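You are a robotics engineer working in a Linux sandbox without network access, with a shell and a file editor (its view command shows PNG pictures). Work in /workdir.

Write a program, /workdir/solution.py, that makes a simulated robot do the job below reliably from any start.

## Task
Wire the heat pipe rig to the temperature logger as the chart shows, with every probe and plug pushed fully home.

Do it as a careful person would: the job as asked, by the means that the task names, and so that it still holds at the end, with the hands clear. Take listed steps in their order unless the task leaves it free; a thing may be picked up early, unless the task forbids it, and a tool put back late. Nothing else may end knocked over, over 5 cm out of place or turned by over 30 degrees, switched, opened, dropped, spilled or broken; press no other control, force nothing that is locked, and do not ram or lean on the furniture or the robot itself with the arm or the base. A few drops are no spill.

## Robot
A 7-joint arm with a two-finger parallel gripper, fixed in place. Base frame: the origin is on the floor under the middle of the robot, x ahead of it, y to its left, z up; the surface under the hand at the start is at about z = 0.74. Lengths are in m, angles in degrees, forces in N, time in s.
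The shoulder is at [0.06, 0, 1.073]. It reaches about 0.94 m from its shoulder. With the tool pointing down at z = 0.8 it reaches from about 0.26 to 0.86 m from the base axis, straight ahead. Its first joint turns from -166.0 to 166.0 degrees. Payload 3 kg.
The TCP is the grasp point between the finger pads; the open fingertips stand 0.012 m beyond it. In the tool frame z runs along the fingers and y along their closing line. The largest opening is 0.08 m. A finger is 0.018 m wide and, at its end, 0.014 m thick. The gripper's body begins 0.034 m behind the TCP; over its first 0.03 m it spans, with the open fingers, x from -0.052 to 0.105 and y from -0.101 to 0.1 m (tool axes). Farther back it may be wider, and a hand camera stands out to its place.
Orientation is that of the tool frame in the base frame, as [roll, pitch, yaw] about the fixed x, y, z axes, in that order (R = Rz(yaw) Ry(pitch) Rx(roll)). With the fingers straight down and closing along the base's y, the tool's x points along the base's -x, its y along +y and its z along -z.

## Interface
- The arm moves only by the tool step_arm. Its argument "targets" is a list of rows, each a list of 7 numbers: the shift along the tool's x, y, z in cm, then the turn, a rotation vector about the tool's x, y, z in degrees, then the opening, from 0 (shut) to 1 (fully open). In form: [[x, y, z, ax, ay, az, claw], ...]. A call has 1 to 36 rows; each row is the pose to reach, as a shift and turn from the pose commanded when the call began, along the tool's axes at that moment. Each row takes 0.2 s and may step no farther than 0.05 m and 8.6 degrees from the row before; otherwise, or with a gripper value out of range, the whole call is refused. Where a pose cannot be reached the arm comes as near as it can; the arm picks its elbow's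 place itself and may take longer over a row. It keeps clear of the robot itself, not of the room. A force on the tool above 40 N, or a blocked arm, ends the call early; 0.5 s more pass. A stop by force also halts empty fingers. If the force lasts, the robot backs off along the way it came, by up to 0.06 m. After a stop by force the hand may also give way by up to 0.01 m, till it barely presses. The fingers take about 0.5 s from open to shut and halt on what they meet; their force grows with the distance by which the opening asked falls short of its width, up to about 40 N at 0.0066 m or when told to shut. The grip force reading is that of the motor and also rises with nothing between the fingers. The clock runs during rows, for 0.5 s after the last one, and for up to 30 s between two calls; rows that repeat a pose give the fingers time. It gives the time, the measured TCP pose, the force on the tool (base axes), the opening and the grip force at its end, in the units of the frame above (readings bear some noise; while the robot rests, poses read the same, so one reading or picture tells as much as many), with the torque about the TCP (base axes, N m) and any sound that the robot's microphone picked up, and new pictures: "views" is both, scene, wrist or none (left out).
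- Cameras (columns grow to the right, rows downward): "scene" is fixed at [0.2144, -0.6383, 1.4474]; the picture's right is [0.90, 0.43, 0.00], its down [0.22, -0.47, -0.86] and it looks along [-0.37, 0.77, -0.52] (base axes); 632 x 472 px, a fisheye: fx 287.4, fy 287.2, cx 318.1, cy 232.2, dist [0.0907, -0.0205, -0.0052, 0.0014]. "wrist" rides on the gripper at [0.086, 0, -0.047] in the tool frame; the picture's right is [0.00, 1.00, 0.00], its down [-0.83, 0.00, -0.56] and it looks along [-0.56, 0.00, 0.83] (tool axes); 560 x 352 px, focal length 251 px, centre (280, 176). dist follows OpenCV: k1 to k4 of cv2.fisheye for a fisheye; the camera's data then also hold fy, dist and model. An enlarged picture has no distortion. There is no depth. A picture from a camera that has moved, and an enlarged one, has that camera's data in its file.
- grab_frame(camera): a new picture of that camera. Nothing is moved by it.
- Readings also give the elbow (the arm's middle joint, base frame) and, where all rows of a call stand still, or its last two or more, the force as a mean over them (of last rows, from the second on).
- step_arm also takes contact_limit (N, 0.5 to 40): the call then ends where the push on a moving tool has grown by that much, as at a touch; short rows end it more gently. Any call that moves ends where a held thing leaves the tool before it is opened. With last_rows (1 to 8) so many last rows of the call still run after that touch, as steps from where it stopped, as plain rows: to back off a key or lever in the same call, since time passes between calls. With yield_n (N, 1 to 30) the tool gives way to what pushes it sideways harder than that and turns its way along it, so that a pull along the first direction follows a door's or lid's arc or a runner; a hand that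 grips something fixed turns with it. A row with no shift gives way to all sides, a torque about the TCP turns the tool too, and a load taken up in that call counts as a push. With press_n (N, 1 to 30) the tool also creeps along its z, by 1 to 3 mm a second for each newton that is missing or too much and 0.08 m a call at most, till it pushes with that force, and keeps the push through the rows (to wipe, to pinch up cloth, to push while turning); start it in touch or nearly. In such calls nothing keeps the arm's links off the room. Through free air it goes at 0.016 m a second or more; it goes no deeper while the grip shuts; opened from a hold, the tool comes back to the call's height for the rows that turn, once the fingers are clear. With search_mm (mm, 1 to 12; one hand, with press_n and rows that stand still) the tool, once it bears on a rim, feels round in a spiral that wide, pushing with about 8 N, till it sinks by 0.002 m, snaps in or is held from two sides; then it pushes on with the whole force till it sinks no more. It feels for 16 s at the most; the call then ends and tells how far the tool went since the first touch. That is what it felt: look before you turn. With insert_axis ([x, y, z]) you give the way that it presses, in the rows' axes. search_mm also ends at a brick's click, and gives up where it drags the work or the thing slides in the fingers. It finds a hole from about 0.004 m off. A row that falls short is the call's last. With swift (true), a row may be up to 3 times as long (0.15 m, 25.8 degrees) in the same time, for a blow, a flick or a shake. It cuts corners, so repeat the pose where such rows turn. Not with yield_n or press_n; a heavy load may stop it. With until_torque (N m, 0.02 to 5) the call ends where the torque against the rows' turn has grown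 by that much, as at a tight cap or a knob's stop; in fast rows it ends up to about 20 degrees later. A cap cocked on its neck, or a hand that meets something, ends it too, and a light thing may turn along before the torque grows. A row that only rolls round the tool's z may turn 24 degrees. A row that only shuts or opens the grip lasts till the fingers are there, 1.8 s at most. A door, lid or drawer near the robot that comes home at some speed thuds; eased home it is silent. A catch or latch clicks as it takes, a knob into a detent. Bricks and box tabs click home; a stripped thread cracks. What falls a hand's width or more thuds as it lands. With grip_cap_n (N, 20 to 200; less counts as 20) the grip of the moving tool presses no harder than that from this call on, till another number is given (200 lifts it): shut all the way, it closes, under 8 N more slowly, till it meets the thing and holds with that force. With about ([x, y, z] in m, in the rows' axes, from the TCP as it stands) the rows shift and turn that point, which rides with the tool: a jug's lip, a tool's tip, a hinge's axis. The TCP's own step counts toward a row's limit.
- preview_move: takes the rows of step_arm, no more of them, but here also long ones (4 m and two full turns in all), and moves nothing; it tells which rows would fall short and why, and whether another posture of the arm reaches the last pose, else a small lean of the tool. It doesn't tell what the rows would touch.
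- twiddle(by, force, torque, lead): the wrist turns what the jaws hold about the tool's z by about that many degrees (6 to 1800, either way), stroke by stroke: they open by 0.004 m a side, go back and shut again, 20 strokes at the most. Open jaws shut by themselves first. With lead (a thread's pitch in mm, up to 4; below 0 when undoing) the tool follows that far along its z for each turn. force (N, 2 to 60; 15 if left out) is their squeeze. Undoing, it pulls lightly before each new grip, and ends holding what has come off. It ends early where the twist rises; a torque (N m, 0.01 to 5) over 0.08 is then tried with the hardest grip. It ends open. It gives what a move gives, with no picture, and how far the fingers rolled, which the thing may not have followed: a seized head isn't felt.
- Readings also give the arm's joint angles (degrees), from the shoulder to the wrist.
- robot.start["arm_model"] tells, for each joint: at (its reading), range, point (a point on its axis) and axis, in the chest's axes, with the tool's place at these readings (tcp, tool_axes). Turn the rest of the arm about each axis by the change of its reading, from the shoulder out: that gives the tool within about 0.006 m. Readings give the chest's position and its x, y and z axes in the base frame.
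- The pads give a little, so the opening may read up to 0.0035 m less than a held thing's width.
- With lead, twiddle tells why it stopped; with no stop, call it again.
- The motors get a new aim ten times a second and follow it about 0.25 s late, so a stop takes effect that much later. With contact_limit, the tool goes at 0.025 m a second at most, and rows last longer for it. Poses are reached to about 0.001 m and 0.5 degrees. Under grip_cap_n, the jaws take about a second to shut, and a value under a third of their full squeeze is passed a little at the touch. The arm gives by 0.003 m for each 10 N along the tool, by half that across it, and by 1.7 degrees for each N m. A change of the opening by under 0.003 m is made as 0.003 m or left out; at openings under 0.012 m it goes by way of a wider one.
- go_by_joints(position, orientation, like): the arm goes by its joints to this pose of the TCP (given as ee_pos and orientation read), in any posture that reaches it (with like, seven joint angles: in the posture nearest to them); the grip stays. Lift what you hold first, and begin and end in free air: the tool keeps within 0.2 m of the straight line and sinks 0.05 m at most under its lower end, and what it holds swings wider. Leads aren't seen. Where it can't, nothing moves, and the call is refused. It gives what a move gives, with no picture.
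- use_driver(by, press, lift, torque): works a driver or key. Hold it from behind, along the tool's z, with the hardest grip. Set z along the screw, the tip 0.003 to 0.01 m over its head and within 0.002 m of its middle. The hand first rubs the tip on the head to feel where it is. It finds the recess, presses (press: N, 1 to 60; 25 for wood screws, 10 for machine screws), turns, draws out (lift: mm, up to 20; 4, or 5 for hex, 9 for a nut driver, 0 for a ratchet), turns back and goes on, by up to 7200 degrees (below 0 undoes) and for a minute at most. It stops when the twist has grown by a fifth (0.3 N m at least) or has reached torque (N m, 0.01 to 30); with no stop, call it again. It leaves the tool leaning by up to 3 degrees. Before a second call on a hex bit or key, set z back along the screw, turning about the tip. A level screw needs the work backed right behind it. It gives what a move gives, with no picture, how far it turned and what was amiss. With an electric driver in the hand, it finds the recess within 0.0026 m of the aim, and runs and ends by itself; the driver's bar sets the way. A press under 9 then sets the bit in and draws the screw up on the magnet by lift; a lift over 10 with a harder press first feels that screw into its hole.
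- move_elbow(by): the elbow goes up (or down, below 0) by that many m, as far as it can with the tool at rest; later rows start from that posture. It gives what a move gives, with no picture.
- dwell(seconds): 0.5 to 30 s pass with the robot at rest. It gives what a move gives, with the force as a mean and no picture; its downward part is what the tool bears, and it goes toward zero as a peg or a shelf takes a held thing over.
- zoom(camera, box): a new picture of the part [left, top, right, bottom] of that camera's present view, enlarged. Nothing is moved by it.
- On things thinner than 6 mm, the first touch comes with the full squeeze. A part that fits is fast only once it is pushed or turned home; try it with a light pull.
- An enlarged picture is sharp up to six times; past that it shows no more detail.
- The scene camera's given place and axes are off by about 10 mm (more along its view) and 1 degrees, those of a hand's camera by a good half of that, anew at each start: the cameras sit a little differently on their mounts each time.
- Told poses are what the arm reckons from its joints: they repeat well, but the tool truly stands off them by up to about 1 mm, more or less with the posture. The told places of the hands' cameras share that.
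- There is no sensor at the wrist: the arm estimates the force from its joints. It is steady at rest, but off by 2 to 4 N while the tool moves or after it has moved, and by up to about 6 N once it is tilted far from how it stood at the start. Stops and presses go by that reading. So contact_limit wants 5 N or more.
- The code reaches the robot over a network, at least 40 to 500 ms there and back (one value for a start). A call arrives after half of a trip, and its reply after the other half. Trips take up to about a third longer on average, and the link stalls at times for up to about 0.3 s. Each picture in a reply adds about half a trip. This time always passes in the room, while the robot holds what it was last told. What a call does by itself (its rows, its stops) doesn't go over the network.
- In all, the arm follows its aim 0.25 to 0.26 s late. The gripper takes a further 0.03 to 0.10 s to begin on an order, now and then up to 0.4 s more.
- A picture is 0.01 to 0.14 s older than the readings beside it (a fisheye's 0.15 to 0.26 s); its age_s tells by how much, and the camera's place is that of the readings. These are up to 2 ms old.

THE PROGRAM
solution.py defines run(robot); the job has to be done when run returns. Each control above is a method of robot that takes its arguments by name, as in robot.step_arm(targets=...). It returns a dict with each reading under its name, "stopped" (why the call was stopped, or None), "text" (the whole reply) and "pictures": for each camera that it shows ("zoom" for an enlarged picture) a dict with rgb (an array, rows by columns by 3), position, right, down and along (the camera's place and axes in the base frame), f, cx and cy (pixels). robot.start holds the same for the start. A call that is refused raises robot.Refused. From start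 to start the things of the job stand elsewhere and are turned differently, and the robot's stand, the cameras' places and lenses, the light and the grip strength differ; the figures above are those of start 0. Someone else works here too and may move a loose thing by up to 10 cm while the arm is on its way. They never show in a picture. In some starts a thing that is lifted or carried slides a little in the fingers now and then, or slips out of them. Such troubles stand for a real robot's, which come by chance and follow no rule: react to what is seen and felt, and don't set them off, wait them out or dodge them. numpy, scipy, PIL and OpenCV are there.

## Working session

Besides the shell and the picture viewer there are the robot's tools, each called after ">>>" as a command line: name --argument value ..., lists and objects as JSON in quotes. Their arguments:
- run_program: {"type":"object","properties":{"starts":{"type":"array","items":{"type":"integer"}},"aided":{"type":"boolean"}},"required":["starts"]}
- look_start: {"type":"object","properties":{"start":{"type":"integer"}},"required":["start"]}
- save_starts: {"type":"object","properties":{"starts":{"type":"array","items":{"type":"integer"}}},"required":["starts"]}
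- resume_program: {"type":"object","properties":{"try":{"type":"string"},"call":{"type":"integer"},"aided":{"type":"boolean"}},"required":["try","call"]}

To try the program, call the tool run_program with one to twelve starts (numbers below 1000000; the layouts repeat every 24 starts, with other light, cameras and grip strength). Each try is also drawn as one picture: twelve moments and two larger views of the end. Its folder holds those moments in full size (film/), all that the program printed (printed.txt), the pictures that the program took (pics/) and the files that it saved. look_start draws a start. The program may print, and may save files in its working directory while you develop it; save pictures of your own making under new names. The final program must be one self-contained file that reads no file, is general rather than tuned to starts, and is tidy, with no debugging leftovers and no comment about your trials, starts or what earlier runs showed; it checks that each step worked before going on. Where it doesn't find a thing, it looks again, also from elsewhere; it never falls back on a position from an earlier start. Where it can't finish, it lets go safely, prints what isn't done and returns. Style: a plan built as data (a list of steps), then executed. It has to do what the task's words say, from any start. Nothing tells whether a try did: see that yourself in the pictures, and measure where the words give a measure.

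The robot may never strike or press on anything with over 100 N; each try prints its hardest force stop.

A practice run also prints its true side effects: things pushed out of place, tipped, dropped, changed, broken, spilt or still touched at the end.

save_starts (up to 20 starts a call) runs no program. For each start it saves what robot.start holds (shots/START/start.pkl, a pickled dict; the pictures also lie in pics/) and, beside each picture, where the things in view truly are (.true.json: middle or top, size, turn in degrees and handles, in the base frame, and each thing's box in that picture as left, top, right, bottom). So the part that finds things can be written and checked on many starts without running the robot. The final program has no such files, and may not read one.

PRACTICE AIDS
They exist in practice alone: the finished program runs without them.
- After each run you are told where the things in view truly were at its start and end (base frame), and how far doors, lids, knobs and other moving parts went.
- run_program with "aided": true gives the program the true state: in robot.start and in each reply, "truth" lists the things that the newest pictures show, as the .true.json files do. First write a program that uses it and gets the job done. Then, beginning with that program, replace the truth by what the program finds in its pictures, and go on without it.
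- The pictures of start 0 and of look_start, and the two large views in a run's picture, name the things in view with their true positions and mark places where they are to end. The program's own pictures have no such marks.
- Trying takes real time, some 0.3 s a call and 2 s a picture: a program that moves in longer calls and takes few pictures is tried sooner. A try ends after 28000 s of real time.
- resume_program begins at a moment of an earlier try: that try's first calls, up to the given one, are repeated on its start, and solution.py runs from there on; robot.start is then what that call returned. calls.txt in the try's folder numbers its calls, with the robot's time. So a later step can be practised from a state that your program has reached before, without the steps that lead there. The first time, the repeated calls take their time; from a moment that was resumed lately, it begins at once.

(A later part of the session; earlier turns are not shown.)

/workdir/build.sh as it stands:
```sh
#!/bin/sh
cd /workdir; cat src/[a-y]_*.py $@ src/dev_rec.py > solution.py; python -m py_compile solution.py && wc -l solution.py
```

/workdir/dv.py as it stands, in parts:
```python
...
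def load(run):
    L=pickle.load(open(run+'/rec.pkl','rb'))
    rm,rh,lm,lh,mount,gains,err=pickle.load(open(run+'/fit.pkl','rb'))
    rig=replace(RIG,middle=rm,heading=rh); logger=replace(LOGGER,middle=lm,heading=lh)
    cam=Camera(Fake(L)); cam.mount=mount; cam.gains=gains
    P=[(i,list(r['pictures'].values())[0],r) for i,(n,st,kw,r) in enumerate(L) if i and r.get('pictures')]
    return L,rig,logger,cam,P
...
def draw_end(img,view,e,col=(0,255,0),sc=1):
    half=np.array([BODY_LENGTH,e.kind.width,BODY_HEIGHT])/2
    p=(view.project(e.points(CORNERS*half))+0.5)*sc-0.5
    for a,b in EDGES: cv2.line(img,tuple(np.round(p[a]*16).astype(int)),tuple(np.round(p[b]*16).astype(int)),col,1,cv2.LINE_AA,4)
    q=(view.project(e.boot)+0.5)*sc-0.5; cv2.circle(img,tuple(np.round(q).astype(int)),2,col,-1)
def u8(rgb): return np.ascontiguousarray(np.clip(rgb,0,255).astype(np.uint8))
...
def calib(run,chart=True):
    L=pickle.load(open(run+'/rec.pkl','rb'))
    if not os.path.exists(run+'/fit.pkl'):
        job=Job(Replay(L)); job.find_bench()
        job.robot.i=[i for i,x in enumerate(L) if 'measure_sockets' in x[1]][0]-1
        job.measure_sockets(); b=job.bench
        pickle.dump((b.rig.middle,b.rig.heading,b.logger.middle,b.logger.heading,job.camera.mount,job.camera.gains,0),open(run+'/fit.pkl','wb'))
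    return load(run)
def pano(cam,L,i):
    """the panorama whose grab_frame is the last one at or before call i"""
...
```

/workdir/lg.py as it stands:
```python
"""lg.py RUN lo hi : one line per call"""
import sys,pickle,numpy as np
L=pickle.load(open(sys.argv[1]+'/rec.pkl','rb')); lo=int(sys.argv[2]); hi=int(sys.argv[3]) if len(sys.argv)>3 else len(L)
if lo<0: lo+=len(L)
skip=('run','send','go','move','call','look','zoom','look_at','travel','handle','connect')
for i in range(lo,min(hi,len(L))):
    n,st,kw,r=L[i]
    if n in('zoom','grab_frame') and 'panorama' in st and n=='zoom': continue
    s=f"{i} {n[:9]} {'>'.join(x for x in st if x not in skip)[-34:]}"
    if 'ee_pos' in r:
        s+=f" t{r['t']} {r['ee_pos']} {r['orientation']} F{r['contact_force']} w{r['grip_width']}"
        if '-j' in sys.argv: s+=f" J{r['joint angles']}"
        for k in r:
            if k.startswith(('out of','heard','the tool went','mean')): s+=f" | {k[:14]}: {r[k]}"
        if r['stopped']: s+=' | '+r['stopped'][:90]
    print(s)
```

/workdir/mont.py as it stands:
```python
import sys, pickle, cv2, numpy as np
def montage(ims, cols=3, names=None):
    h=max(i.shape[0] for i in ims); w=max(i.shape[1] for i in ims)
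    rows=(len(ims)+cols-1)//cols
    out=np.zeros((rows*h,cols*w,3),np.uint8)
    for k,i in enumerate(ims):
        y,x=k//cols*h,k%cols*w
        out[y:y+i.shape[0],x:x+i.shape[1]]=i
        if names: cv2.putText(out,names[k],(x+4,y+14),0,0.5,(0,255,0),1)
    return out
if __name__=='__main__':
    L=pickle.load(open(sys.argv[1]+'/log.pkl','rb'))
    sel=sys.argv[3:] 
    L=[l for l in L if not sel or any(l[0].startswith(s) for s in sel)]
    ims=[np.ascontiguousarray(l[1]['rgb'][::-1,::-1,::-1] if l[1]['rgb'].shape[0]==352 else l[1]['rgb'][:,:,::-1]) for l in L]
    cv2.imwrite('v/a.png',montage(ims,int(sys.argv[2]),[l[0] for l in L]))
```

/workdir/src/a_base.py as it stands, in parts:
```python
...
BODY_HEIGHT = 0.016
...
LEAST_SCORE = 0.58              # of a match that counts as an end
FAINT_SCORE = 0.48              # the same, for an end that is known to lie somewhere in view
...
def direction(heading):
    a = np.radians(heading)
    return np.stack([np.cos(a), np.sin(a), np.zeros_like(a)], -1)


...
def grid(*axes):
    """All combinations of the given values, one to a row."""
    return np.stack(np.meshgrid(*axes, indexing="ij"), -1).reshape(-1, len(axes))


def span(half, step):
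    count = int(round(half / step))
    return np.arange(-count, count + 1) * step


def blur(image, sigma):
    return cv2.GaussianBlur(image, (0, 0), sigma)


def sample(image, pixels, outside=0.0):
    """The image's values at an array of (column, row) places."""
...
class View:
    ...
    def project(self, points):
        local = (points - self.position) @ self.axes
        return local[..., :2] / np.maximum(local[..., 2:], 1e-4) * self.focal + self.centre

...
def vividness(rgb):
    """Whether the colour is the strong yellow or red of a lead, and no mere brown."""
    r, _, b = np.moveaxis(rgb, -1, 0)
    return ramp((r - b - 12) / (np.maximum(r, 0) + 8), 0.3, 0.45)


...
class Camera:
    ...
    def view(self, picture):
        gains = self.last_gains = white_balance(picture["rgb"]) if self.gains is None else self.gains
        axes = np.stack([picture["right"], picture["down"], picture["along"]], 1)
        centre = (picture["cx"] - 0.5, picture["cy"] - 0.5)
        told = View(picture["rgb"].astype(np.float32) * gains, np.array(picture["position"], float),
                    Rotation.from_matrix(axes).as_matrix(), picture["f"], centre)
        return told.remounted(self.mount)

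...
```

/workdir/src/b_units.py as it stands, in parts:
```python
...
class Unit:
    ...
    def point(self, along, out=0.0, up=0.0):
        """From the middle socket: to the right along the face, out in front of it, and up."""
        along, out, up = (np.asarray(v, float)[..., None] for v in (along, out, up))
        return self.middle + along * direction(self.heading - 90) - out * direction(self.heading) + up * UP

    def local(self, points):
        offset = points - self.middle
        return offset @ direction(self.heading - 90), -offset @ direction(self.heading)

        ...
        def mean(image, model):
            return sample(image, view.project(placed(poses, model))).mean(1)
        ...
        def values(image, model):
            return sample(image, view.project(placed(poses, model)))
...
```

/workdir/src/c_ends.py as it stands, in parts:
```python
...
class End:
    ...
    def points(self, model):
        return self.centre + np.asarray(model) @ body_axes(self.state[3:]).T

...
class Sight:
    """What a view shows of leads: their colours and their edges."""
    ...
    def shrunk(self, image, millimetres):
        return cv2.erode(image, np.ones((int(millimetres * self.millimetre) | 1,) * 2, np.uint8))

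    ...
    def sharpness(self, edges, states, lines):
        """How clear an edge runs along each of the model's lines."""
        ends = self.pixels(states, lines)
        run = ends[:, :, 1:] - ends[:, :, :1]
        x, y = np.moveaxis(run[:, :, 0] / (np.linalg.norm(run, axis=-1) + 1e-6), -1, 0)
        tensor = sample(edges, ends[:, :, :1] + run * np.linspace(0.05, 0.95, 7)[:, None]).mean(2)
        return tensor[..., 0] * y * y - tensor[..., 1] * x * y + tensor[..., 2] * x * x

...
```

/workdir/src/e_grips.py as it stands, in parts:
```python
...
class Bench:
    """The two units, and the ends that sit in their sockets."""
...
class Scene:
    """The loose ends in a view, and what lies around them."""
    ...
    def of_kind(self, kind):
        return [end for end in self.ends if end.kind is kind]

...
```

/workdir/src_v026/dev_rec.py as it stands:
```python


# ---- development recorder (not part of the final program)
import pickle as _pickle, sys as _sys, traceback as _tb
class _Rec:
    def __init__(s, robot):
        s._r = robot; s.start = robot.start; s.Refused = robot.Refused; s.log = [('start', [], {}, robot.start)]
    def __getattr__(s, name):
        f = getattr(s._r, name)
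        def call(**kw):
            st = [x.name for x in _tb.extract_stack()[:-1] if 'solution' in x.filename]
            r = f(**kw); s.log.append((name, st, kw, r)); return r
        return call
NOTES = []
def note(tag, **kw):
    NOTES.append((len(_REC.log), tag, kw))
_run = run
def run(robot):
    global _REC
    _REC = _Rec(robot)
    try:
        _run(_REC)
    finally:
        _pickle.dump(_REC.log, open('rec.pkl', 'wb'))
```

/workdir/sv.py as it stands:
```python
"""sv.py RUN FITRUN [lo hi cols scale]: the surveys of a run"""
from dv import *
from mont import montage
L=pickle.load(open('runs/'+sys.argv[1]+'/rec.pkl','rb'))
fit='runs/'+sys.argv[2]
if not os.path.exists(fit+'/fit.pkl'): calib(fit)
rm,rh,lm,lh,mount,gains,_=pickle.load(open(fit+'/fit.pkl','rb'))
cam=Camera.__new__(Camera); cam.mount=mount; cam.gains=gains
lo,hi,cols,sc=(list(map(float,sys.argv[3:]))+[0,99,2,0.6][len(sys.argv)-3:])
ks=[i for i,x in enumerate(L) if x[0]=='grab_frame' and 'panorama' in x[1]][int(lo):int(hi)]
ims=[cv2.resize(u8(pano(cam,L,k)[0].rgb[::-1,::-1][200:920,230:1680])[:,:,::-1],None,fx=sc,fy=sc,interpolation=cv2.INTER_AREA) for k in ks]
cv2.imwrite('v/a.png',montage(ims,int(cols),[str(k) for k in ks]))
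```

```bash
cd /workdir && python3 lg.py runs/027_start95 250 270 | cut -c1-330; echo; python3 lg.py runs/027_start44 185 205 | cut -c1-330
```

```text
250 step_arm ne_lead>work_on>carry>pick_up>step t402.3 [0.6551, 0.0917, 0.8256] [-179.9, 23.2, 131.1] F[-1.2, 0.2, -1.8] w0.023
251 step_arm one_lead>work_on>carry>insert>step t405.5 [0.725, 0.1585, 0.8253] [-179.8, 23.0, -134.7] F[-3.1, -2.7, 0.2] w0.023
252 move_elbo d>work_on>carry>insert>raise_elbow t407.3 [0.7252, 0.1587, 0.8254] [-179.7, 23.0, -134.7] F[-0.4, -0.9, 0.3] w0.023 | out of reach, : row 1
253 step_arm one_lead>work_on>carry>insert>step t409.3 [0.7603, 0.1949, 0.7934] [-179.8, 23.0, -134.7] F[-2.2, -1.3, 0.3] w0.023
254 step_arm on>carry>insert>feel_for_hole>step t416.9 [0.7724, 0.2077, 0.7946] [180.0, 19.8, -135.0] F[-4.8, -2.9, 0.1] w0.023 | mean force: [-8.9, -7.6, 0.86] | the tool went : [0.0049, 0.0052, 0.0014] | stopped in row 10: it sank and bears again, or is held from two sides; the commanded pose 
255 step_arm ead>work_on>carry>insert>push>step t419.1 [0.7736, 0.2082, 0.7936] [179.8, 21.9, -134.7] F[-22.9, -15.4, 4.8] w0.023
256 step_arm ead>work_on>carry>insert>push>step t420.1 [0.7735, 0.2082, 0.7934] [-179.9, 22.4, -134.6] F[-4.2, -4.0, 2.2] w0.023
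257 step_arm >insert>push_from_behind>grip>step t421.5 [0.7733, 0.2081, 0.7933] [-179.8, 22.9, -134.6] F[-0.5, -2.4, 2.0] w0.032 | mean force: [-0.83, -2.59, 1.91]
258 step_arm carry>insert>push_from_behind>step t423.3 [0.7546, 0.1883, 0.786] [-179.7, 23.0, -134.6] F[-1.5, -1.6, -0.1] w0.032
259 step_arm >insert>push_from_behind>grip>step t424.7 [0.754, 0.1883, 0.7857] [-179.7, 22.9, -134.6] F[-2.9, -1.2, 0.7] w0.01 | mean force: [-2.52, -1.38, 0.5]
260 step_arm >insert>push_from_behind>push>step t427.4 [0.7583, 0.1906, 0.7846] [-180.0, 22.2, -134.7] F[-21.1, -16.1, 4.0] w0.0104
261 step_arm >insert>push_from_behind>push>step t428.8 [0.7586, 0.1906, 0.7845] [179.8, 21.9, -134.8] F[-30.9, -23.1, 6.9] w0.0106
262 step_arm >insert>push_from_behind>push>step t429.8 [0.7581, 0.1903, 0.7847] [-179.8, 22.9, -134.5] F[-6.5, -2.5, 2.3] w0.0102
263 step_arm carry>insert>push_from_behind>step t430.8 [0.7543, 0.1884, 0.7862] [-179.7, 23.0, -134.6] F[-0.4, 0.1, 0.0] w0.01
264 step_arm ead>work_on>carry>insert>grip>step t432.2 [0.7542, 0.1883, 0.7862] [-179.7, 23.0, -134.6] F[-0.5, 0.1, 0.0] w0.032 | mean force: [-0.43, 0.1, 0.04]
265 step_arm one_lead>work_on>carry>insert>step t434.0 [0.7712, 0.2063, 0.7935] [-179.7, 23.0, -134.5] F[-1.9, -1.1, -1.3] w0.032
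266 step_arm ead>work_on>carry>insert>grip>step t435.4 [0.7712, 0.2064, 0.7938] [179.9, 23.2, -134.6] F[-2.7, 0.4, 0.4] w0.023 | mean force: [-2.49, -0.17, -0.23]
267 step_arm one_lead>work_on>carry>insert>step t438.2 [0.7254, 0.1591, 0.8241] [179.9, 23.1, -134.7] F[-1.4, -0.3, 0.1] w0.023
268 step_arm re_one_lead>work_on>put_aside>step t440.4 [0.6759, 0.1087, 0.769] [179.9, 23.1, -134.7] F[-0.7, 0.0, -0.8] w0.023
269 step_arm re_one_lead>work_on>put_aside>step t442.4 [0.6759, 0.1091, 0.7607] [179.9, 23.1, -134.7] F[0.4, -2.0, 0.6] w0.023 | stopped in row 7: the force on the tool changed by as much as was asked; the commanded pos

185 step_arm ne_lead>work_on>carry>pick_up>step t378.6 [0.4565, 0.492, 0.8253] [180.0, 23.1, 153.0] F[2.4, 0.4, -0.7] w0.0152
186 step_arm one_lead>work_on>carry>insert>step t382.8 [0.35, 0.5731, 0.8252] [-180.0, 23.0, -90.2] F[-0.3, 0.2, -0.1] w0.0152
187 move_elbo d>work_on>carry>insert>raise_elbow t384.8 [0.3492, 0.5733, 0.825] [-180.0, 22.9, -90.3] F[1.5, 0.1, -1.3] w0.0152 | out of reach, : row 1
188 step_arm one_lead>work_on>carry>insert>step t387.2 [0.3494, 0.6275, 0.7939] [-180.0, 22.9, -90.2] F[0.1, 2.1, -0.9] w0.0152
189 step_arm on>carry>insert>feel_for_hole>step t394.5 [0.3502, 0.6528, 0.7953] [-179.9, 19.0, -90.1] F[0.9, -3.2, 3.2] w0.0152 | mean force: [1.59, -8.34, -0.43] | the tool went : [0.0002, 0.0056, 0.0011] | stopped in row 10: it sank and bears again, or is held from two sides; the commanded pose 
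190 step_arm ead>work_on>carry>insert>push>step t396.8 [0.3503, 0.6521, 0.7943] [179.7, 21.8, -90.1] F[-5.6, -28.6, 3.2] w0.0152
191 step_arm ead>work_on>carry>insert>push>step t398.2 [0.3503, 0.6519, 0.794] [179.9, 22.7, -90.0] F[0.6, -2.0, -0.5] w0.0152
192 step_arm >insert>push_from_behind>grip>step t400.0 [0.3503, 0.6519, 0.7941] [179.9, 22.8, -90.0] F[0.4, -1.6, -0.1] w0.0242 | mean force: [0.47, -1.74, -0.08]
193 step_arm carry>insert>push_from_behind>step t402.6 [0.3501, 0.6167, 0.7863] [179.9, 22.8, -90.0] F[1.7, 1.6, -1.1] w0.0242
194 step_arm >insert>push_from_behind>grip>step t404.4 [0.35, 0.6168, 0.7863] [179.9, 22.8, -90.0] F[2.0, 1.7, -1.2] w0.0081 | mean force: [1.55, 1.61, -1.23]
195 step_arm >insert>push_from_behind>push>step t407.2 [0.3507, 0.6209, 0.7831] [179.7, 21.9, -90.2] F[-1.4, -19.6, -2.1] w0.0084
196 step_arm >insert>push_from_behind>push>step t409.0 [0.3508, 0.6211, 0.783] [179.6, 21.6, -90.2] F[-2.6, -31.4, -0.2] w0.0084
197 step_arm >insert>push_from_behind>push>step t410.4 [0.3508, 0.6205, 0.783] [179.8, 22.8, -89.9] F[0.4, -3.5, -1.8] w0.0084
198 step_arm carry>insert>push_from_behind>step t411.8 [0.3494, 0.617, 0.7855] [179.9, 22.9, -90.0] F[0.1, 1.6, 0.0] w0.0081
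199 step_arm ead>work_on>carry>insert>grip>step t413.6 [0.3494, 0.6171, 0.7856] [179.9, 23.0, -90.0] F[-0.3, 1.7, 0.2] w0.0242 | mean force: [-0.23, 1.65, 0.18]
200 step_arm one_lead>work_on>carry>insert>step t415.8 [0.3499, 0.6397, 0.7932] [179.9, 22.9, -90.0] F[0.9, 2.7, -0.2] w0.0242
201 step_arm ead>work_on>carry>insert>grip>step t417.6 [0.3498, 0.6396, 0.7932] [179.9, 22.9, -90.0] F[0.1, 2.2, -0.1] w0.0152 | mean force: [0.4, 2.37, -0.04]
202 step_arm one_lead>work_on>carry>insert>step t420.9 [0.3499, 0.574, 0.8243] [179.9, 22.9, -90.0] F[0.7, 0.8, -1.7] w0.0152
203 step_arm re_one_lead>work_on>put_aside>step t423.5 [0.35, 0.504, 0.7691] [179.9, 22.9, -90.0] F[1.7, -0.2, -0.4] w0.0152
204 step_arm re_one_lead>work_on>put_aside>step t425.9 [0.35, 0.5047, 0.7613] [179.9, 23.0, -90.0] F[2.7, -0.3, -2.3] w0.0152 | stopped in row 7: the force on the tool changed by as much as was asked; the commanded pos
```

```bash
cd /workdir && python3 - <<'E'
import pickle,glob,collections
for run,ks in (('runs/027_start95',[254,255,267]),('runs/027_start44',[189,190,202])):
    L=pickle.load(open(run+'/rec.pkl','rb'))
    for k in ks: print(k,L[k][3]['text'][:900].replace('\n',' | '),'\n')
C=collections.Counter()
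for f in glob.glob('runs/02[67]*/rec.pkl')+glob.glob('runs/019*/rec.pkl'):
    L=pickle.load(open(f,'rb'))
    for n,st,kw,r in L:
        if r.get('heard'): C[(st[-3] if len(st)>2 else '',st[-4] if len(st)>3 else '',str(r['heard'])[:70])]+=1
for k,v in C.most_common(30): print(v,k)
E
```

```text
254 t: 416.9 | ee_pos: [0.7724, 0.2077, 0.7946] | orientation: [180.0, 19.8, -135.0] | contact_force: [-4.8, -2.9, 0.1] | mean force: [-8.9, -7.6, 0.86] | ft_torque: [0.2, -0.39, 0.01] | grip_width: 0.023 | grasp_force: 36.8 | joint angles: [8.2, 49.9, 8.6, 91.8, 10.2, 22.0, -41.1] | elbow: [0.3499, 0.054, 1.214] | joints allow a turn about the tool's z of: [190.0, -210.0] | the tool went since the first touch: [0.0049, 0.0052, 0.0014] | chest position: [0.0001, 0.0001, 1.0729] | chest axes: [[1.0, 0.0, 0.0], [0.0, 1.0, 0.0], [0.0, 0.0, 1.0]] | stopped in row 10: it sank and bears again, or is held from two sides; the commanded pose is now the measured one 

255 t: 419.1 | ee_pos: [0.7736, 0.2082, 0.7936] | orientation: [179.8, 21.9, -134.7] | contact_force: [-22.9, -15.4, 4.8] | ft_torque: [-0.42, 0.11, 0.36] | grip_width: 0.023 | grasp_force: 36.4 | joint angles: [6.5, 50.4, 10.7, 92.3, 11.1, 19.9, -43.2] | elbow: [0.3521, 0.0489, 1.212] | joints allow a turn about the tool's z of: [190.0, -210.0] | chest position: [-0.0005, -0.0004, 1.0732] | chest axes: [[1.0, 0.0, 0.0006], [0.0, 1.0, 0.0003], [-0.0006, -0.0003, 1.0]] 

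267 t: 438.2 | ee_pos: [0.7254, 0.1591, 0.8241] | orientation: [179.9, 23.1, -134.7] | contact_force: [-1.4, -0.3, 0.1] | ft_torque: [-0.07, 0.0, 0.11] | grip_width: 0.023 | grasp_force: 36.6 | joint angles: [-2.7, 39.3, 16.6, 109.5, 13.3, 14.0, -49.2] | elbow: [0.3219, 0.0111, 1.268] | joints allow a turn about the tool's z of: [200.0, -210.0] | chest position: [0.0001, 0.0003, 1.073] | chest axes: [[1.0, 0.0, 0.0], [0.0, 1.0, 0.0], [0.0, 0.0, 1.0]] 

189 t: 394.5 | ee_pos: [0.3502, 0.6528, 0.7953] | orientation: [-179.9, 19.0, -90.1] | contact_force: [0.9, -3.2, 3.2] | mean force: [1.59, -8.34, -0.43] | ft_torque: [0.07, 0.15, 0.23] | grip_width: 0.0152 | grasp_force: 33.2 | joint angles: [49.7, 47.2, 16.5, 99.8, -8.2, 17.7, -23.2] | elbow: [0.2269, 0.2329, 1.23] | joints allow a turn about the tool's z of: [180.0, -220.0] | the tool went since the first touch: [0.0002, 0.0056, 0.0011] | chest position: [0.0001, 0.0, 1.0729] | chest axes: [[1.0, 0.0, 0.0], [0.0, 1.0, 0.0001], [0.0, -0.0001, 1.0]] | stops so far: 1, the hardest at 40 N | stopped in row 10: it sank and bears again, or is held from two sides; the commanded pose is now the measured one 

190 t: 396.8 | ee_pos: [0.3503, 0.6521, 0.7943] | orientation: [179.7, 21.8, -90.1] | contact_force: [-5.6, -28.6, 3.2] | ft_torque: [0.23, -0.15, 0.12] | grip_width: 0.0152 | grasp_force: 33.0 | joint angles: [47.6, 47.7, 18.4, 101.2, -7.8, 14.1, -24.7] | elbow: [0.2339, 0.2289, 1.2279] | joints allow a turn about the tool's z of: [190.0, -220.0] | chest position: [-0.0003, -0.0006, 1.073] | chest axes: [[1.0, 0.0, 0.0002], [0.0, 1.0, 0.0007], [-0.0002, -0.0007, 1.0]] | stops so far: 1, the hardest at 40 N 

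202 t: 420.9 | ee_pos: [0.3499, 0.574, 0.8243] | orientation: [179.9, 22.9, -90.0] | contact_force: [0.7, 0.8, -1.7] | ft_torque: [-0.05, -0.07, 0.13] | grip_width: 0.0152 | grasp_force: 33.0 | joint angles: [36.8, 36.4, 24.4, 119.7, -7.5, 7.5, -28.3] | elbow: [0.238, 0.176, 1.2829] | joints allow a turn about the tool's z of: [200.0, -220.0] | chest position: [-0.0001, -0.0001, 1.0729] | chest axes: [[1.0, 0.0, 0.0], [0.0, 1.0, 0.0], [0.0, 0.0, 1.0]] | stops so far: 1, the hardest at 40 N 

116 ('insert', 'carry', 'snap')
60 ('go', 'push', 'snap')
```

```bash
cd /workdir && cp solution.py /tmp/sol_027.py && cp -r src src_v027 && cat > solution.py <<'E'
def run(robot):
    r = robot.grab_frame(camera="scene")
    for t in r.get("truth") or []:
        if "plug" in t["name"] or "probe" in t["name"]:
            if t["centre"][2] > 0.775: print({k: v for k, v in t.items() if k != "box"})
    r = robot.step_arm(targets=[[0,0,-2,0,0,0,0.4],[0,0,-4,0,0,0,0.4],[0,0,-6,0,0,0,0.4]], views="wrist")
    for t in r.get("truth") or []:
        if "plug" in t["name"] or "probe" in t["name"]:
            if t["centre"][2] > 0.775: print(t["name"], t["centre"])
E
head -205 runs/027_start44/calls.txt | tail -12 | cut -c1-150
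```

```text
194 404.4 s step_arm
195 407.2 s step_arm
196 409.0 s step_arm
197 410.4 s step_arm
198 411.8 s step_arm
199 413.6 s step_arm
200 415.8 s step_arm
201 417.6 s step_arm
202 420.9 s step_arm
203 423.5 s step_arm
204 425.9 s step_arm
205 427.6 s step_arm
```

>>> resume_program --try "027_start44" --call 199 --aided true

```text
start 44: the program ran to its end; ended at 416 s after 2 calls; force stops 1, the hardest at 40 N; side effects: none; picture: runs/028_start44/film.png
truly, at the start (base frame, m): heater lead middle [0.165, 0.578, 0.743]; red plug middle [-0.093, 0.556, 0.748], turned 96.0 degrees; red plug middle [0.422, 0.609, 0.748], turned -84.0 degrees; thermocouple lead middle [0.247, 0.588, 0.744]; steel probe middle [-0.01, 0.628, 0.748], turned 89.0 degrees; yellow plug middle [0.502, 0.536, 0.748], turned -97.0 degrees; thermocouple lead middle [0.342, 0.563, 0.743]; steel probe middle [0.088, 0.507, 0.748], turned 99.0 degrees; yellow plug middle [0.599, 0.613, 0.748], turned -84.0 degrees; thermocouple lead middle [0.332, 0.471, 0.743]; steel probe middle [0.075, 0.42, 0.748], turned 101.0 degrees; yellow plug middle [0.589, 0.522, 0.748], turned -79.0 degrees; thermocouple lead middle [0.162, 0.427, 0.743]; steel probe middle [-0.096, 0.474, 0.748], turned 80.0 degrees; yellow plug middle [0.42, 0.38, 0.748], turned -100.0 degrees; wiring chart middle [0.259, 0.911, 0.918], turned 1.0 degrees
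truly, at the end (base frame, m): heater lead middle [0.176, 0.557, 0.756]; red plug middle [-0.005, 0.65, 0.782], turned 0.0 degrees; red plug middle [0.35, 0.648, 0.781], turned 0.0 degrees; thermocouple lead middle [0.249, 0.568, 0.756]; steel probe middle [0.05, 0.652, 0.782], turned 1.0 degrees; yellow plug middle [0.45, 0.652, 0.782], turned 0.0 degrees; thermocouple lead middle [0.482, 0.571, 0.746]; steel probe middle [0.277, 0.557, 0.748], turned 93.0 degrees; yellow plug middle [0.647, 0.429, 0.748], turned -138.0 degrees; thermocouple lead middle [0.33, 0.48, 0.743]; yellow plug middle [0.589, 0.523, 0.748], turned -84.0 degrees; thermocouple lead middle [0.162, 0.427, 0.743]; steel probe middle [-0.096, 0.474, 0.748], turned 80.0 degrees; yellow plug middle [0.42, 0.38, 0.748], turned -100.0 degrees; wiring chart middle [0.259, 0.911, 0.918], turned 1.0 degrees
{'name': 'red plug', 'centre': [-0.005, 0.65, 0.782], 'size': [0.016, 0.016, 0.05], 'yaw': 0.0, 'tilt': 90, 'foot_top_z': [0.774, 0.79]}
{'name': 'red plug', 'centre': [0.35, 0.648, 0.781], 'size': [0.016, 0.016, 0.05], 'yaw': 0.0, 'tilt': 93, 'foot_top_z': [0.771, 0.79]}
{'name': 'steel probe', 'centre': [0.05, 0.652, 0.782], 'size': [0.016, 0.016, 0.054], 'yaw': 1.0, 'tilt': 90, 'foot_top_z': [0.774, 0.79]}
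{'name': 'yellow plug', 'centre': [0.45, 0.652, 0.782], 'size': [0.024, 0.016, 0.054], 'yaw': 0.0, 'tilt': 90, 'foot_top_z': [0.774, 0.79]}
red plug [-0.005, 0.65, 0.782]
red plug [0.35, 0.648, 0.781]
steel probe [0.05, 0.652, 0.782]
yellow plug [0.45, 0.652, 0.782]
```

>>> resume_program --try "027_start95" --call 264 --aided true

```text
start 95: the program ran to its end; ended at 434 s after 2 calls; force stops 0; side effects: none; picture: runs/029_start95/film.png
truly, at the start (base frame, m): heater lead middle [0.672, 0.229, 0.743]; red plug middle [0.48, 0.403, 0.748], turned 49.0 degrees; red plug middle [0.862, 0.051, 0.75], turned -132.0 degrees; thermocouple lead middle [0.532, 0.288, 0.743]; steel probe middle [0.349, 0.476, 0.748], turned 44.0 degrees; yellow plug middle [0.715, 0.101, 0.748], turned -136.0 degrees; thermocouple lead middle [0.737, 0.187, 0.743]; steel probe middle [0.527, 0.338, 0.748], turned 65.0 degrees; yellow plug middle [0.933, 0.017, 0.748], turned -128.0 degrees; thermocouple lead middle [0.489, 0.211, 0.744]; steel probe middle [0.3, 0.393, 0.748], turned 46.0 degrees; yellow plug middle [0.663, 0.016, 0.748], turned -148.0 degrees; thermocouple lead middle [0.535, 0.154, 0.743]; steel probe middle [0.329, 0.315, 0.748], turned 51.0 degrees; yellow plug middle [0.743, -0.002, 0.748], turned -134.0 degrees
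truly, at the end (base frame, m): heater lead middle [0.568, 0.225, 0.745]; red plug middle [0.382, 0.381, 0.748], turned 29.0 degrees; red plug middle [0.75, 0.067, 0.748], turned -153.0 degrees; thermocouple lead middle [0.587, 0.242, 0.757]; steel probe middle [0.57, 0.422, 0.782], turned -45.0 degrees; yellow plug middle [0.778, 0.212, 0.781], turned -44.0 degrees; thermocouple lead middle [0.616, 0.262, 0.756]; steel probe middle [0.532, 0.461, 0.782], turned -44.0 degrees; yellow plug middle [0.815, 0.178, 0.782], turned -45.0 degrees; thermocouple lead middle [0.488, 0.211, 0.744]; steel probe middle [0.3, 0.393, 0.748], turned 46.0 degrees; yellow plug middle [0.663, 0.016, 0.748], turned -148.0 degrees; thermocouple lead middle [0.534, 0.153, 0.743]; steel probe middle [0.329, 0.315, 0.748], turned 51.0 degrees; yellow plug middle [0.744, -0.003, 0.748], turned -130.0 degrees; wiring chart middle [0.865, 0.456, 0.918], turned -39.0 degrees
{'name': 'steel probe', 'centre': [0.57, 0.422, 0.782], 'size': [0.016, 0.016, 0.054], 'yaw': -45.0, 'tilt': 91, 'foot_top_z': [0.774, 0.79]}
{'name': 'yellow plug', 'centre': [0.778, 0.212, 0.781], 'size': [0.024, 0.016, 0.054], 'yaw': -44.0, 'tilt': 91, 'foot_top_z': [0.773, 0.79]}
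{'name': 'steel probe', 'centre': [0.532, 0.461, 0.782], 'size': [0.016, 0.016, 0.054], 'yaw': -44.0, 'tilt': 90, 'foot_top_z': [0.774, 0.79]}
{'name': 'yellow plug', 'centre': [0.815, 0.178, 0.782], 'size': [0.024, 0.016, 0.054], 'yaw': -45.0, 'tilt': 90, 'foot_top_z': [0.774, 0.79]}
steel probe [0.57, 0.422, 0.782]
yellow plug [0.778, 0.212, 0.781]
steel probe [0.532, 0.461, 0.782]
yellow plug [0.815, 0.178, 0.782]
```

```bash
cd /workdir && ./build.sh && python3 - <<'E'
import pickle
for run in ('runs/027_start27','runs/027_start44'):
    L=pickle.load(open(run+'/rec.pkl','rb'))
    k=[i for i,x in enumerate(L) if 'stops so far' in x[3].get('text','')][0]
    print(run,k)
    import subprocess
    print(subprocess.run(f'python3 lg.py {run} {k-2} {k+3} | cut -c1-300',shell=True,capture_output=True,text=True).stdout)
L=pickle.load(open('runs/027_start95/rec.pkl','rb'))
print([i for i,x in enumerate(L) if 'put_aside' in x[1]])
L=pickle.load(open('runs/027_start71/rec.pkl','rb'))
print([i for i,x in enumerate(L) if 'drag' in x[1]])
E
python3 sv.py 027_start71 027_start71 4 12 2 0.6
```

```text
1729 solution.py
runs/027_start27 249
247 step_arm one_lead>work_on>carry>insert>step t428.9 [0.9003, 0.0543, 0.7895] [-179.8, 31.1, -134.8] F[0.6, -0.1, 0.0] w0.0233
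248 step_arm on>carry>insert>feel_for_hole>step t434.3 [0.9127, 0.0646, 0.7908] [179.7, 29.7, -134.5] F[-1.8, -1.9, 0.0] w0.0233 | mean force: [-6.69, -6.36, 2.23] | the tool went : [0.0041, 0.0037, 0.0007] | stopped in row 10: it sank and bears again, or is held from two sides; the commanded pose 
249 step_arm ead>work_on>carry>insert>push>step t436.9 [0.9157, 0.0673, 0.79] [179.5, 30.3, -134.4] F[-3.8, -0.2, -0.5] w0.0233 | heard: snap | stopped in row 9: the force on the tool passed its limit at 48 N (the readings are from af
250 step_arm ead>work_on>carry>insert>push>step t438.0 [0.9152, 0.0676, 0.7897] [-179.8, 30.9, -134.9] F[5.0, 0.6, -1.3] w0.0233
251 step_arm k_on>carry>insert>let_go>grip>step t439.7 [0.9152, 0.0676, 0.7897] [-179.9, 30.9, -134.9] F[-0.8, -0.4, -0.1] w0.0322 | mean force: [-1.02, -0.43, 0.02]

runs/027_start44 125
123 move_elbo d>work_on>carry>insert>raise_elbow t246.2 [0.4491, 0.5751, 0.8253] [-180.0, 23.0, -89.6] F[0.8, 1.7, -1.8] w0.0242 | out of reach, : row 1
124 step_arm one_lead>work_on>carry>insert>step t248.7 [0.4488, 0.6249, 0.7935] [-180.0, 23.0, -89.6] F[0.4, -0.7, -1.9] w0.0239
125 step_arm on>carry>insert>feel_for_hole>step t252.8 [0.4518, 0.6341, 0.7934] [-179.4, 22.7, -89.6] F[1.9, -0.2, -0.4] w0.0239 | mean force: [0.65, -6.84, -0.85] | the tool went : [0.0024, 0.0042, 0.0003] | stopped in row 10: the force on the tool passed its limit at 40 N (the readings are from a
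126 step_arm ead>work_on>carry>insert>push>step t256.2 [0.4508, 0.6399, 0.7927] [179.2, 21.7, -90.2] F[-7.3, -35.3, 5.9] w0.0239 | heard: snap
127 step_arm ead>work_on>carry>insert>push>step t257.6 [0.4507, 0.6395, 0.7929] [179.8, 22.7, -90.4] F[3.3, -1.4, -2.5] w0.0239

[73, 74, 268, 269, 270, 271]
[156, 157, 158, 159, 160, 161, 162, 174, 175, 176, 177, 178, 179, 180]
```

View /workdir/v/a.png

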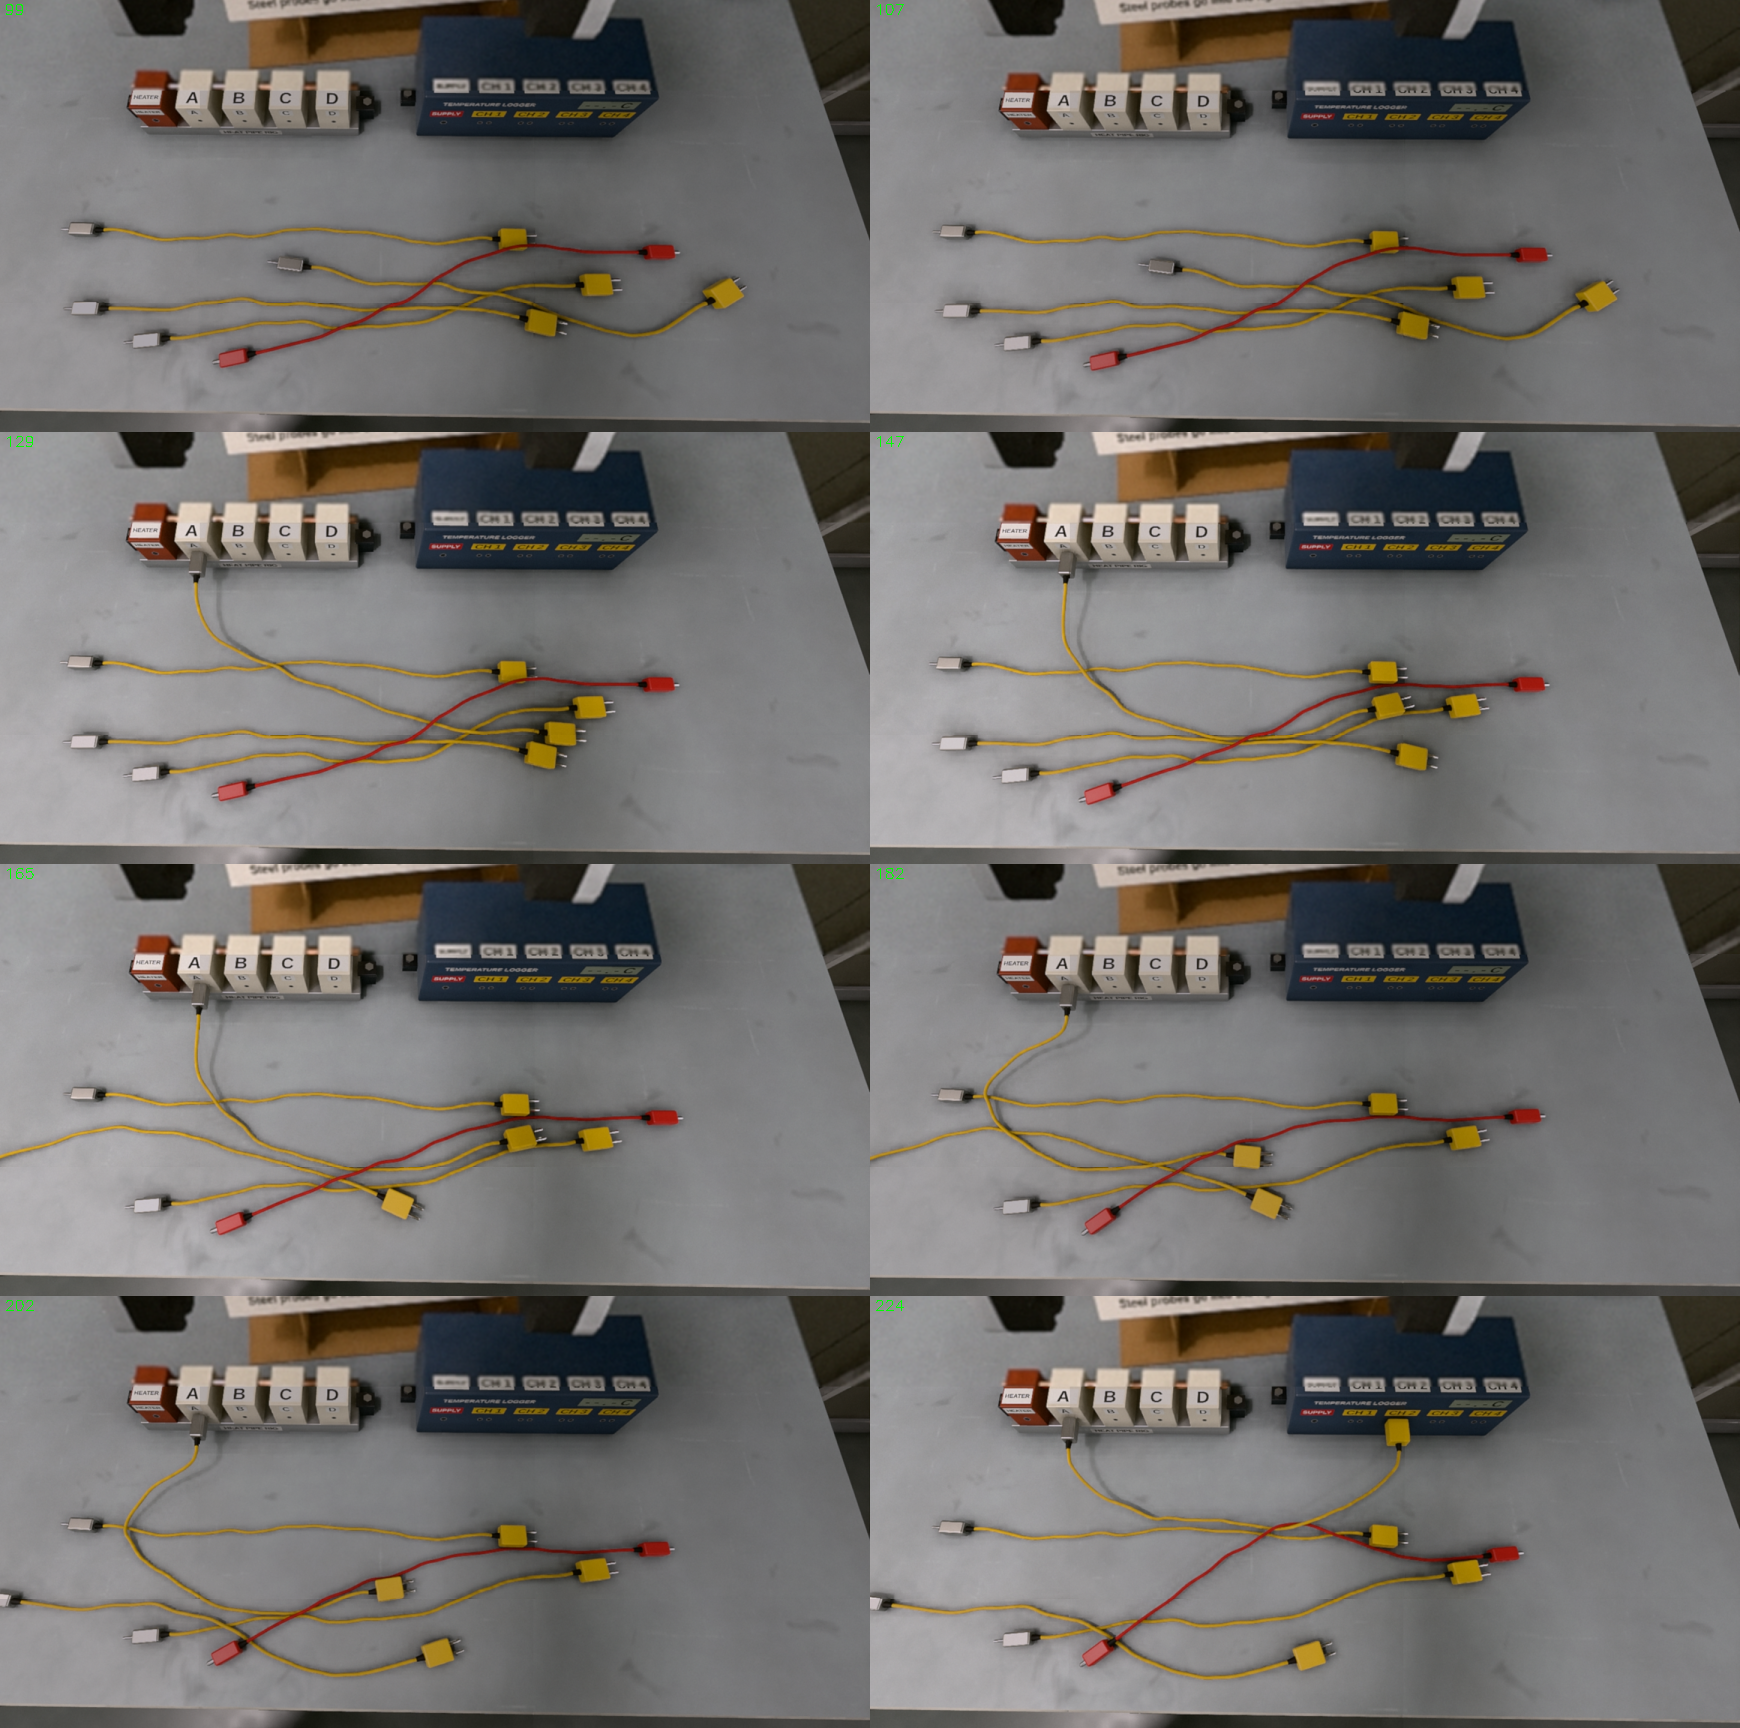

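```bash
cd /workdir && python3 lg.py runs/027_start95 66 76 | cut -c1-250; cat > t28.py <<'E'
from dv import *
from mont import montage
ims=[];names=[]
for run,ks in (('runs/027_start71',None),('runs/027_start95',None)):
    L,rig,logger,cam,P=calib(run); b=Bench(rig,logger)
    firsts=[i for i,x in enumerate(L) if ('drag' in x[1] or 'put_aside' in x[1]) and not ('drag' in L[i-1][1] or 'put_aside' in L[i-1][1])]
    for f in firsts:
        k=[i for i in range(f) if L[i][0]=='zoom' and 'look_closely' in L[i][1]][-1]
        if str(k) in [n.split()[1] for n in names if n.startswith(run[-2:])]: continue
        v=cam.view(list(L[k][3]['pictures'].values())[0]); ims.append(u8(v.rgb)[::-1,::-1,::-1]); names.append(f'{run[-2:]} {k}')
cv2.imwrite('v/a.png',montage(ims,3,names))
E
python3 t28.py
```

```text
68 step_arm on>carry>pick_up>look_closely>step t98.5 [0.9205, 0.0118, 0.8464] [-180.0, 30.2, -151.1] F[-2.1, -2.0, -0.3] w0.0796
69 zoom work_on>carry>pick_up>look_closely
70 step_arm ork_on>carry>pick_up>close_on>step t100.8 [0.9199, 0.0097, 0.7806] [-180.0, 30.2, -151.1] F[-0.6, -1.5, -0.5] w0.0526
71 step_arm ork_on>carry>pick_up>close_on>step t103.4 [0.9199, 0.0101, 0.7591] [-180.0, 30.3, -151.2] F[-1.4, 0.0, 0.6] w0.0526
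72 step_arm n>carry>pick_up>close_on>grip>step t104.8 [0.9197, 0.0101, 0.7589] [-179.7, 30.2, -150.6] F[-1.3, 0.0, 0.2] w0.0 | mean force: [-1.25, 0.03, 0.1]
73 step_arm work_on>put_aside>let_go>grip>step t106.2 [0.9197, 0.0101, 0.7589] [-179.7, 30.2, -150.6] F[-1.2, 0.0, 0.1] w0.01 | mean force: [-1.27, 0.0, 0.14]
74 step_arm aces>work_on>put_aside>let_go>step t107.6 [0.9197, 0.0098, 0.8184] [-179.7, 30.2, -150.6] F[-1.6, -0.6, 0.6] w0.01
75 step_arm clear_faces>survey>step t111.4 [0.5565, 0.1931, 1.2014] [-179.6, -16.1, -134.5] F[-0.9, 0.6, -0.1] w0.08 | mean force: [-1.73, 0.22, 0.18]
```

View /workdir/v/a.png

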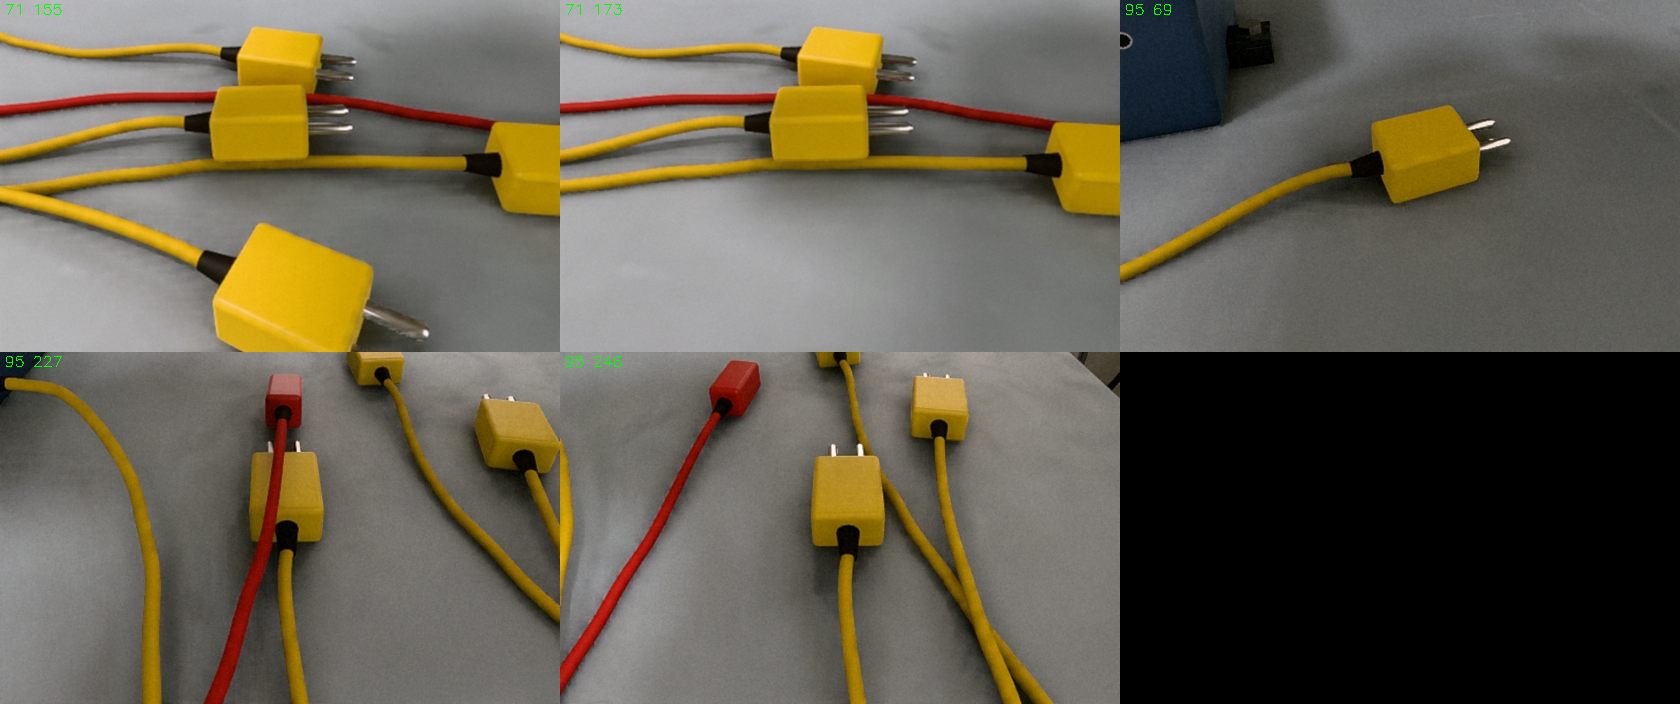

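```bash
cd /workdir && cat t25.py | head -40; cat > t29.py <<'E'
from dv import *
from mont import montage
L,rig,logger,cam,P=calib('runs/027_start71'); b=Bench(rig,logger)
ims=[]
for k in (155,173):
    view,_=pano(cam,L,k); sc=Scene(b,Sight(view,b.point(0,0.15)),FAINT_SCORE)
    end=min(sc.ends,key=lambda e:np.linalg.norm(np.array(b.local(e.centre))-[0.158,0.181]))
    v=cam.view(list(L[k][3]['pictures'].values())[0])
    scene=Scene(b,Sight(v,end.centre),LEAST_SCORE); len_=Sight(v,end.centre,0.3)
    guesses=[end]+[o for o in scene.of_kind(end.kind) if 0.004<np.linalg.norm(o.centre-end.centre)<0.015]
    e=max(map(len_.refit,guesses),key=lambda f:f.score); s=scene.sight
    top = grid(span(0.01, 0.001), span(e.kind.width / 2 - 0.004, 0.001), [BODY_HEIGHT / 2])
    pixels = v.project(e.points(top)); rgb = sample(blur(v.rgb, 0.4 * s.millimetre), pixels)
    foreign = vividness(rgb) * (sample(s.colours[e.kind.body_colour], pixels) < 0.3)
    strokes = direction(np.arange(0, 180, 15.0))[:, None] * np.array([[-0.005], [0.005]])
    lines = np.reshape(top[:, None, None] + strokes, (-1, 2, 3))
    lines = lines[np.all(np.abs(lines[..., :2]) < [0.0121, 0.0071], (1, 2))]
    rims = s.sharpness(s.edges * s.shrunk(s.colours["yellow"], 3)[..., None], e.state[None], lines)
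    print(k,e.score,np.round(e.state,4),foreign.mean(),rims.max(),lines[rims.argmax()])
    im=cv2.resize(u8(v.rgb),None,fx=2,fy=2); draw_end(im,v,e,sc=2); ims.append(im[::-1,::-1,::-1][:450,200:900])
cv2.imwrite('v/a.png',montage(ims,2,['a','b']))
E
python3 t29.py
```

```text
from dv import *
R=pickle.load(open('v/close.pkl','rb'))
print([(run,i,kind) for run,i,kind,state,score,(rgb,*cam) in R if Sight(View(rgb.astype(np.float32),*cam),state[:3]).shows_cable_on(End(KIND[kind],state,score))])
L,rig,logger,cam,P=calib('runs/026_start47'); b=Bench(rig,logger)
for k,al in ((170,-0.17),(193,-0.17),(216,-0.17),(238,-0.17),(260,-0.17),(283,-0.11),(291,-0.11),(299,-0.11)):
    view,_=pano(cam,L,k); s=Sight(view,b.point(0,0.15))
    e=s.fit(PROBE,[*b.point(al,0.11,0.008),b.heading+85,0,0],{0:span(0.02,0.001),1:span(0.02,0.001),3:span(24,6)},{0:span(0.001,0.0005),1:span(0.001,0.0005),3:span(4,1)})
    st=e.state[None]; lines,fs=s.outline(PROBE,st)
    print(k,round(e.score,2),np.round(b.local(e.centre),3),round(e.heading-b.heading),np.round(s.sharpness(s.colourless_edges,st,lines)[0][EDGE_FACES[:,2]>0],2),np.round(s.sharpness(s.edges,st,lines)[0][EDGE_FACES[:,2]>0],2))
155 0.8786825865523608 [6.858e-01 7.400e-02 7.478e-01 3.290e+02 0.000e+00 0.000e+00] 0.0 0.707051873751988 [[-0.012 -0.004  0.008]
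 [-0.002 -0.004  0.008]]
173 0.8812648579753863 [6.855e-01 7.390e-02 7.478e-01 3.290e+02 0.000e+00 0.000e+00] 0.0 0.7838674503186535 [[-0.012 -0.004  0.008]
 [-0.002 -0.004  0.008]]
```

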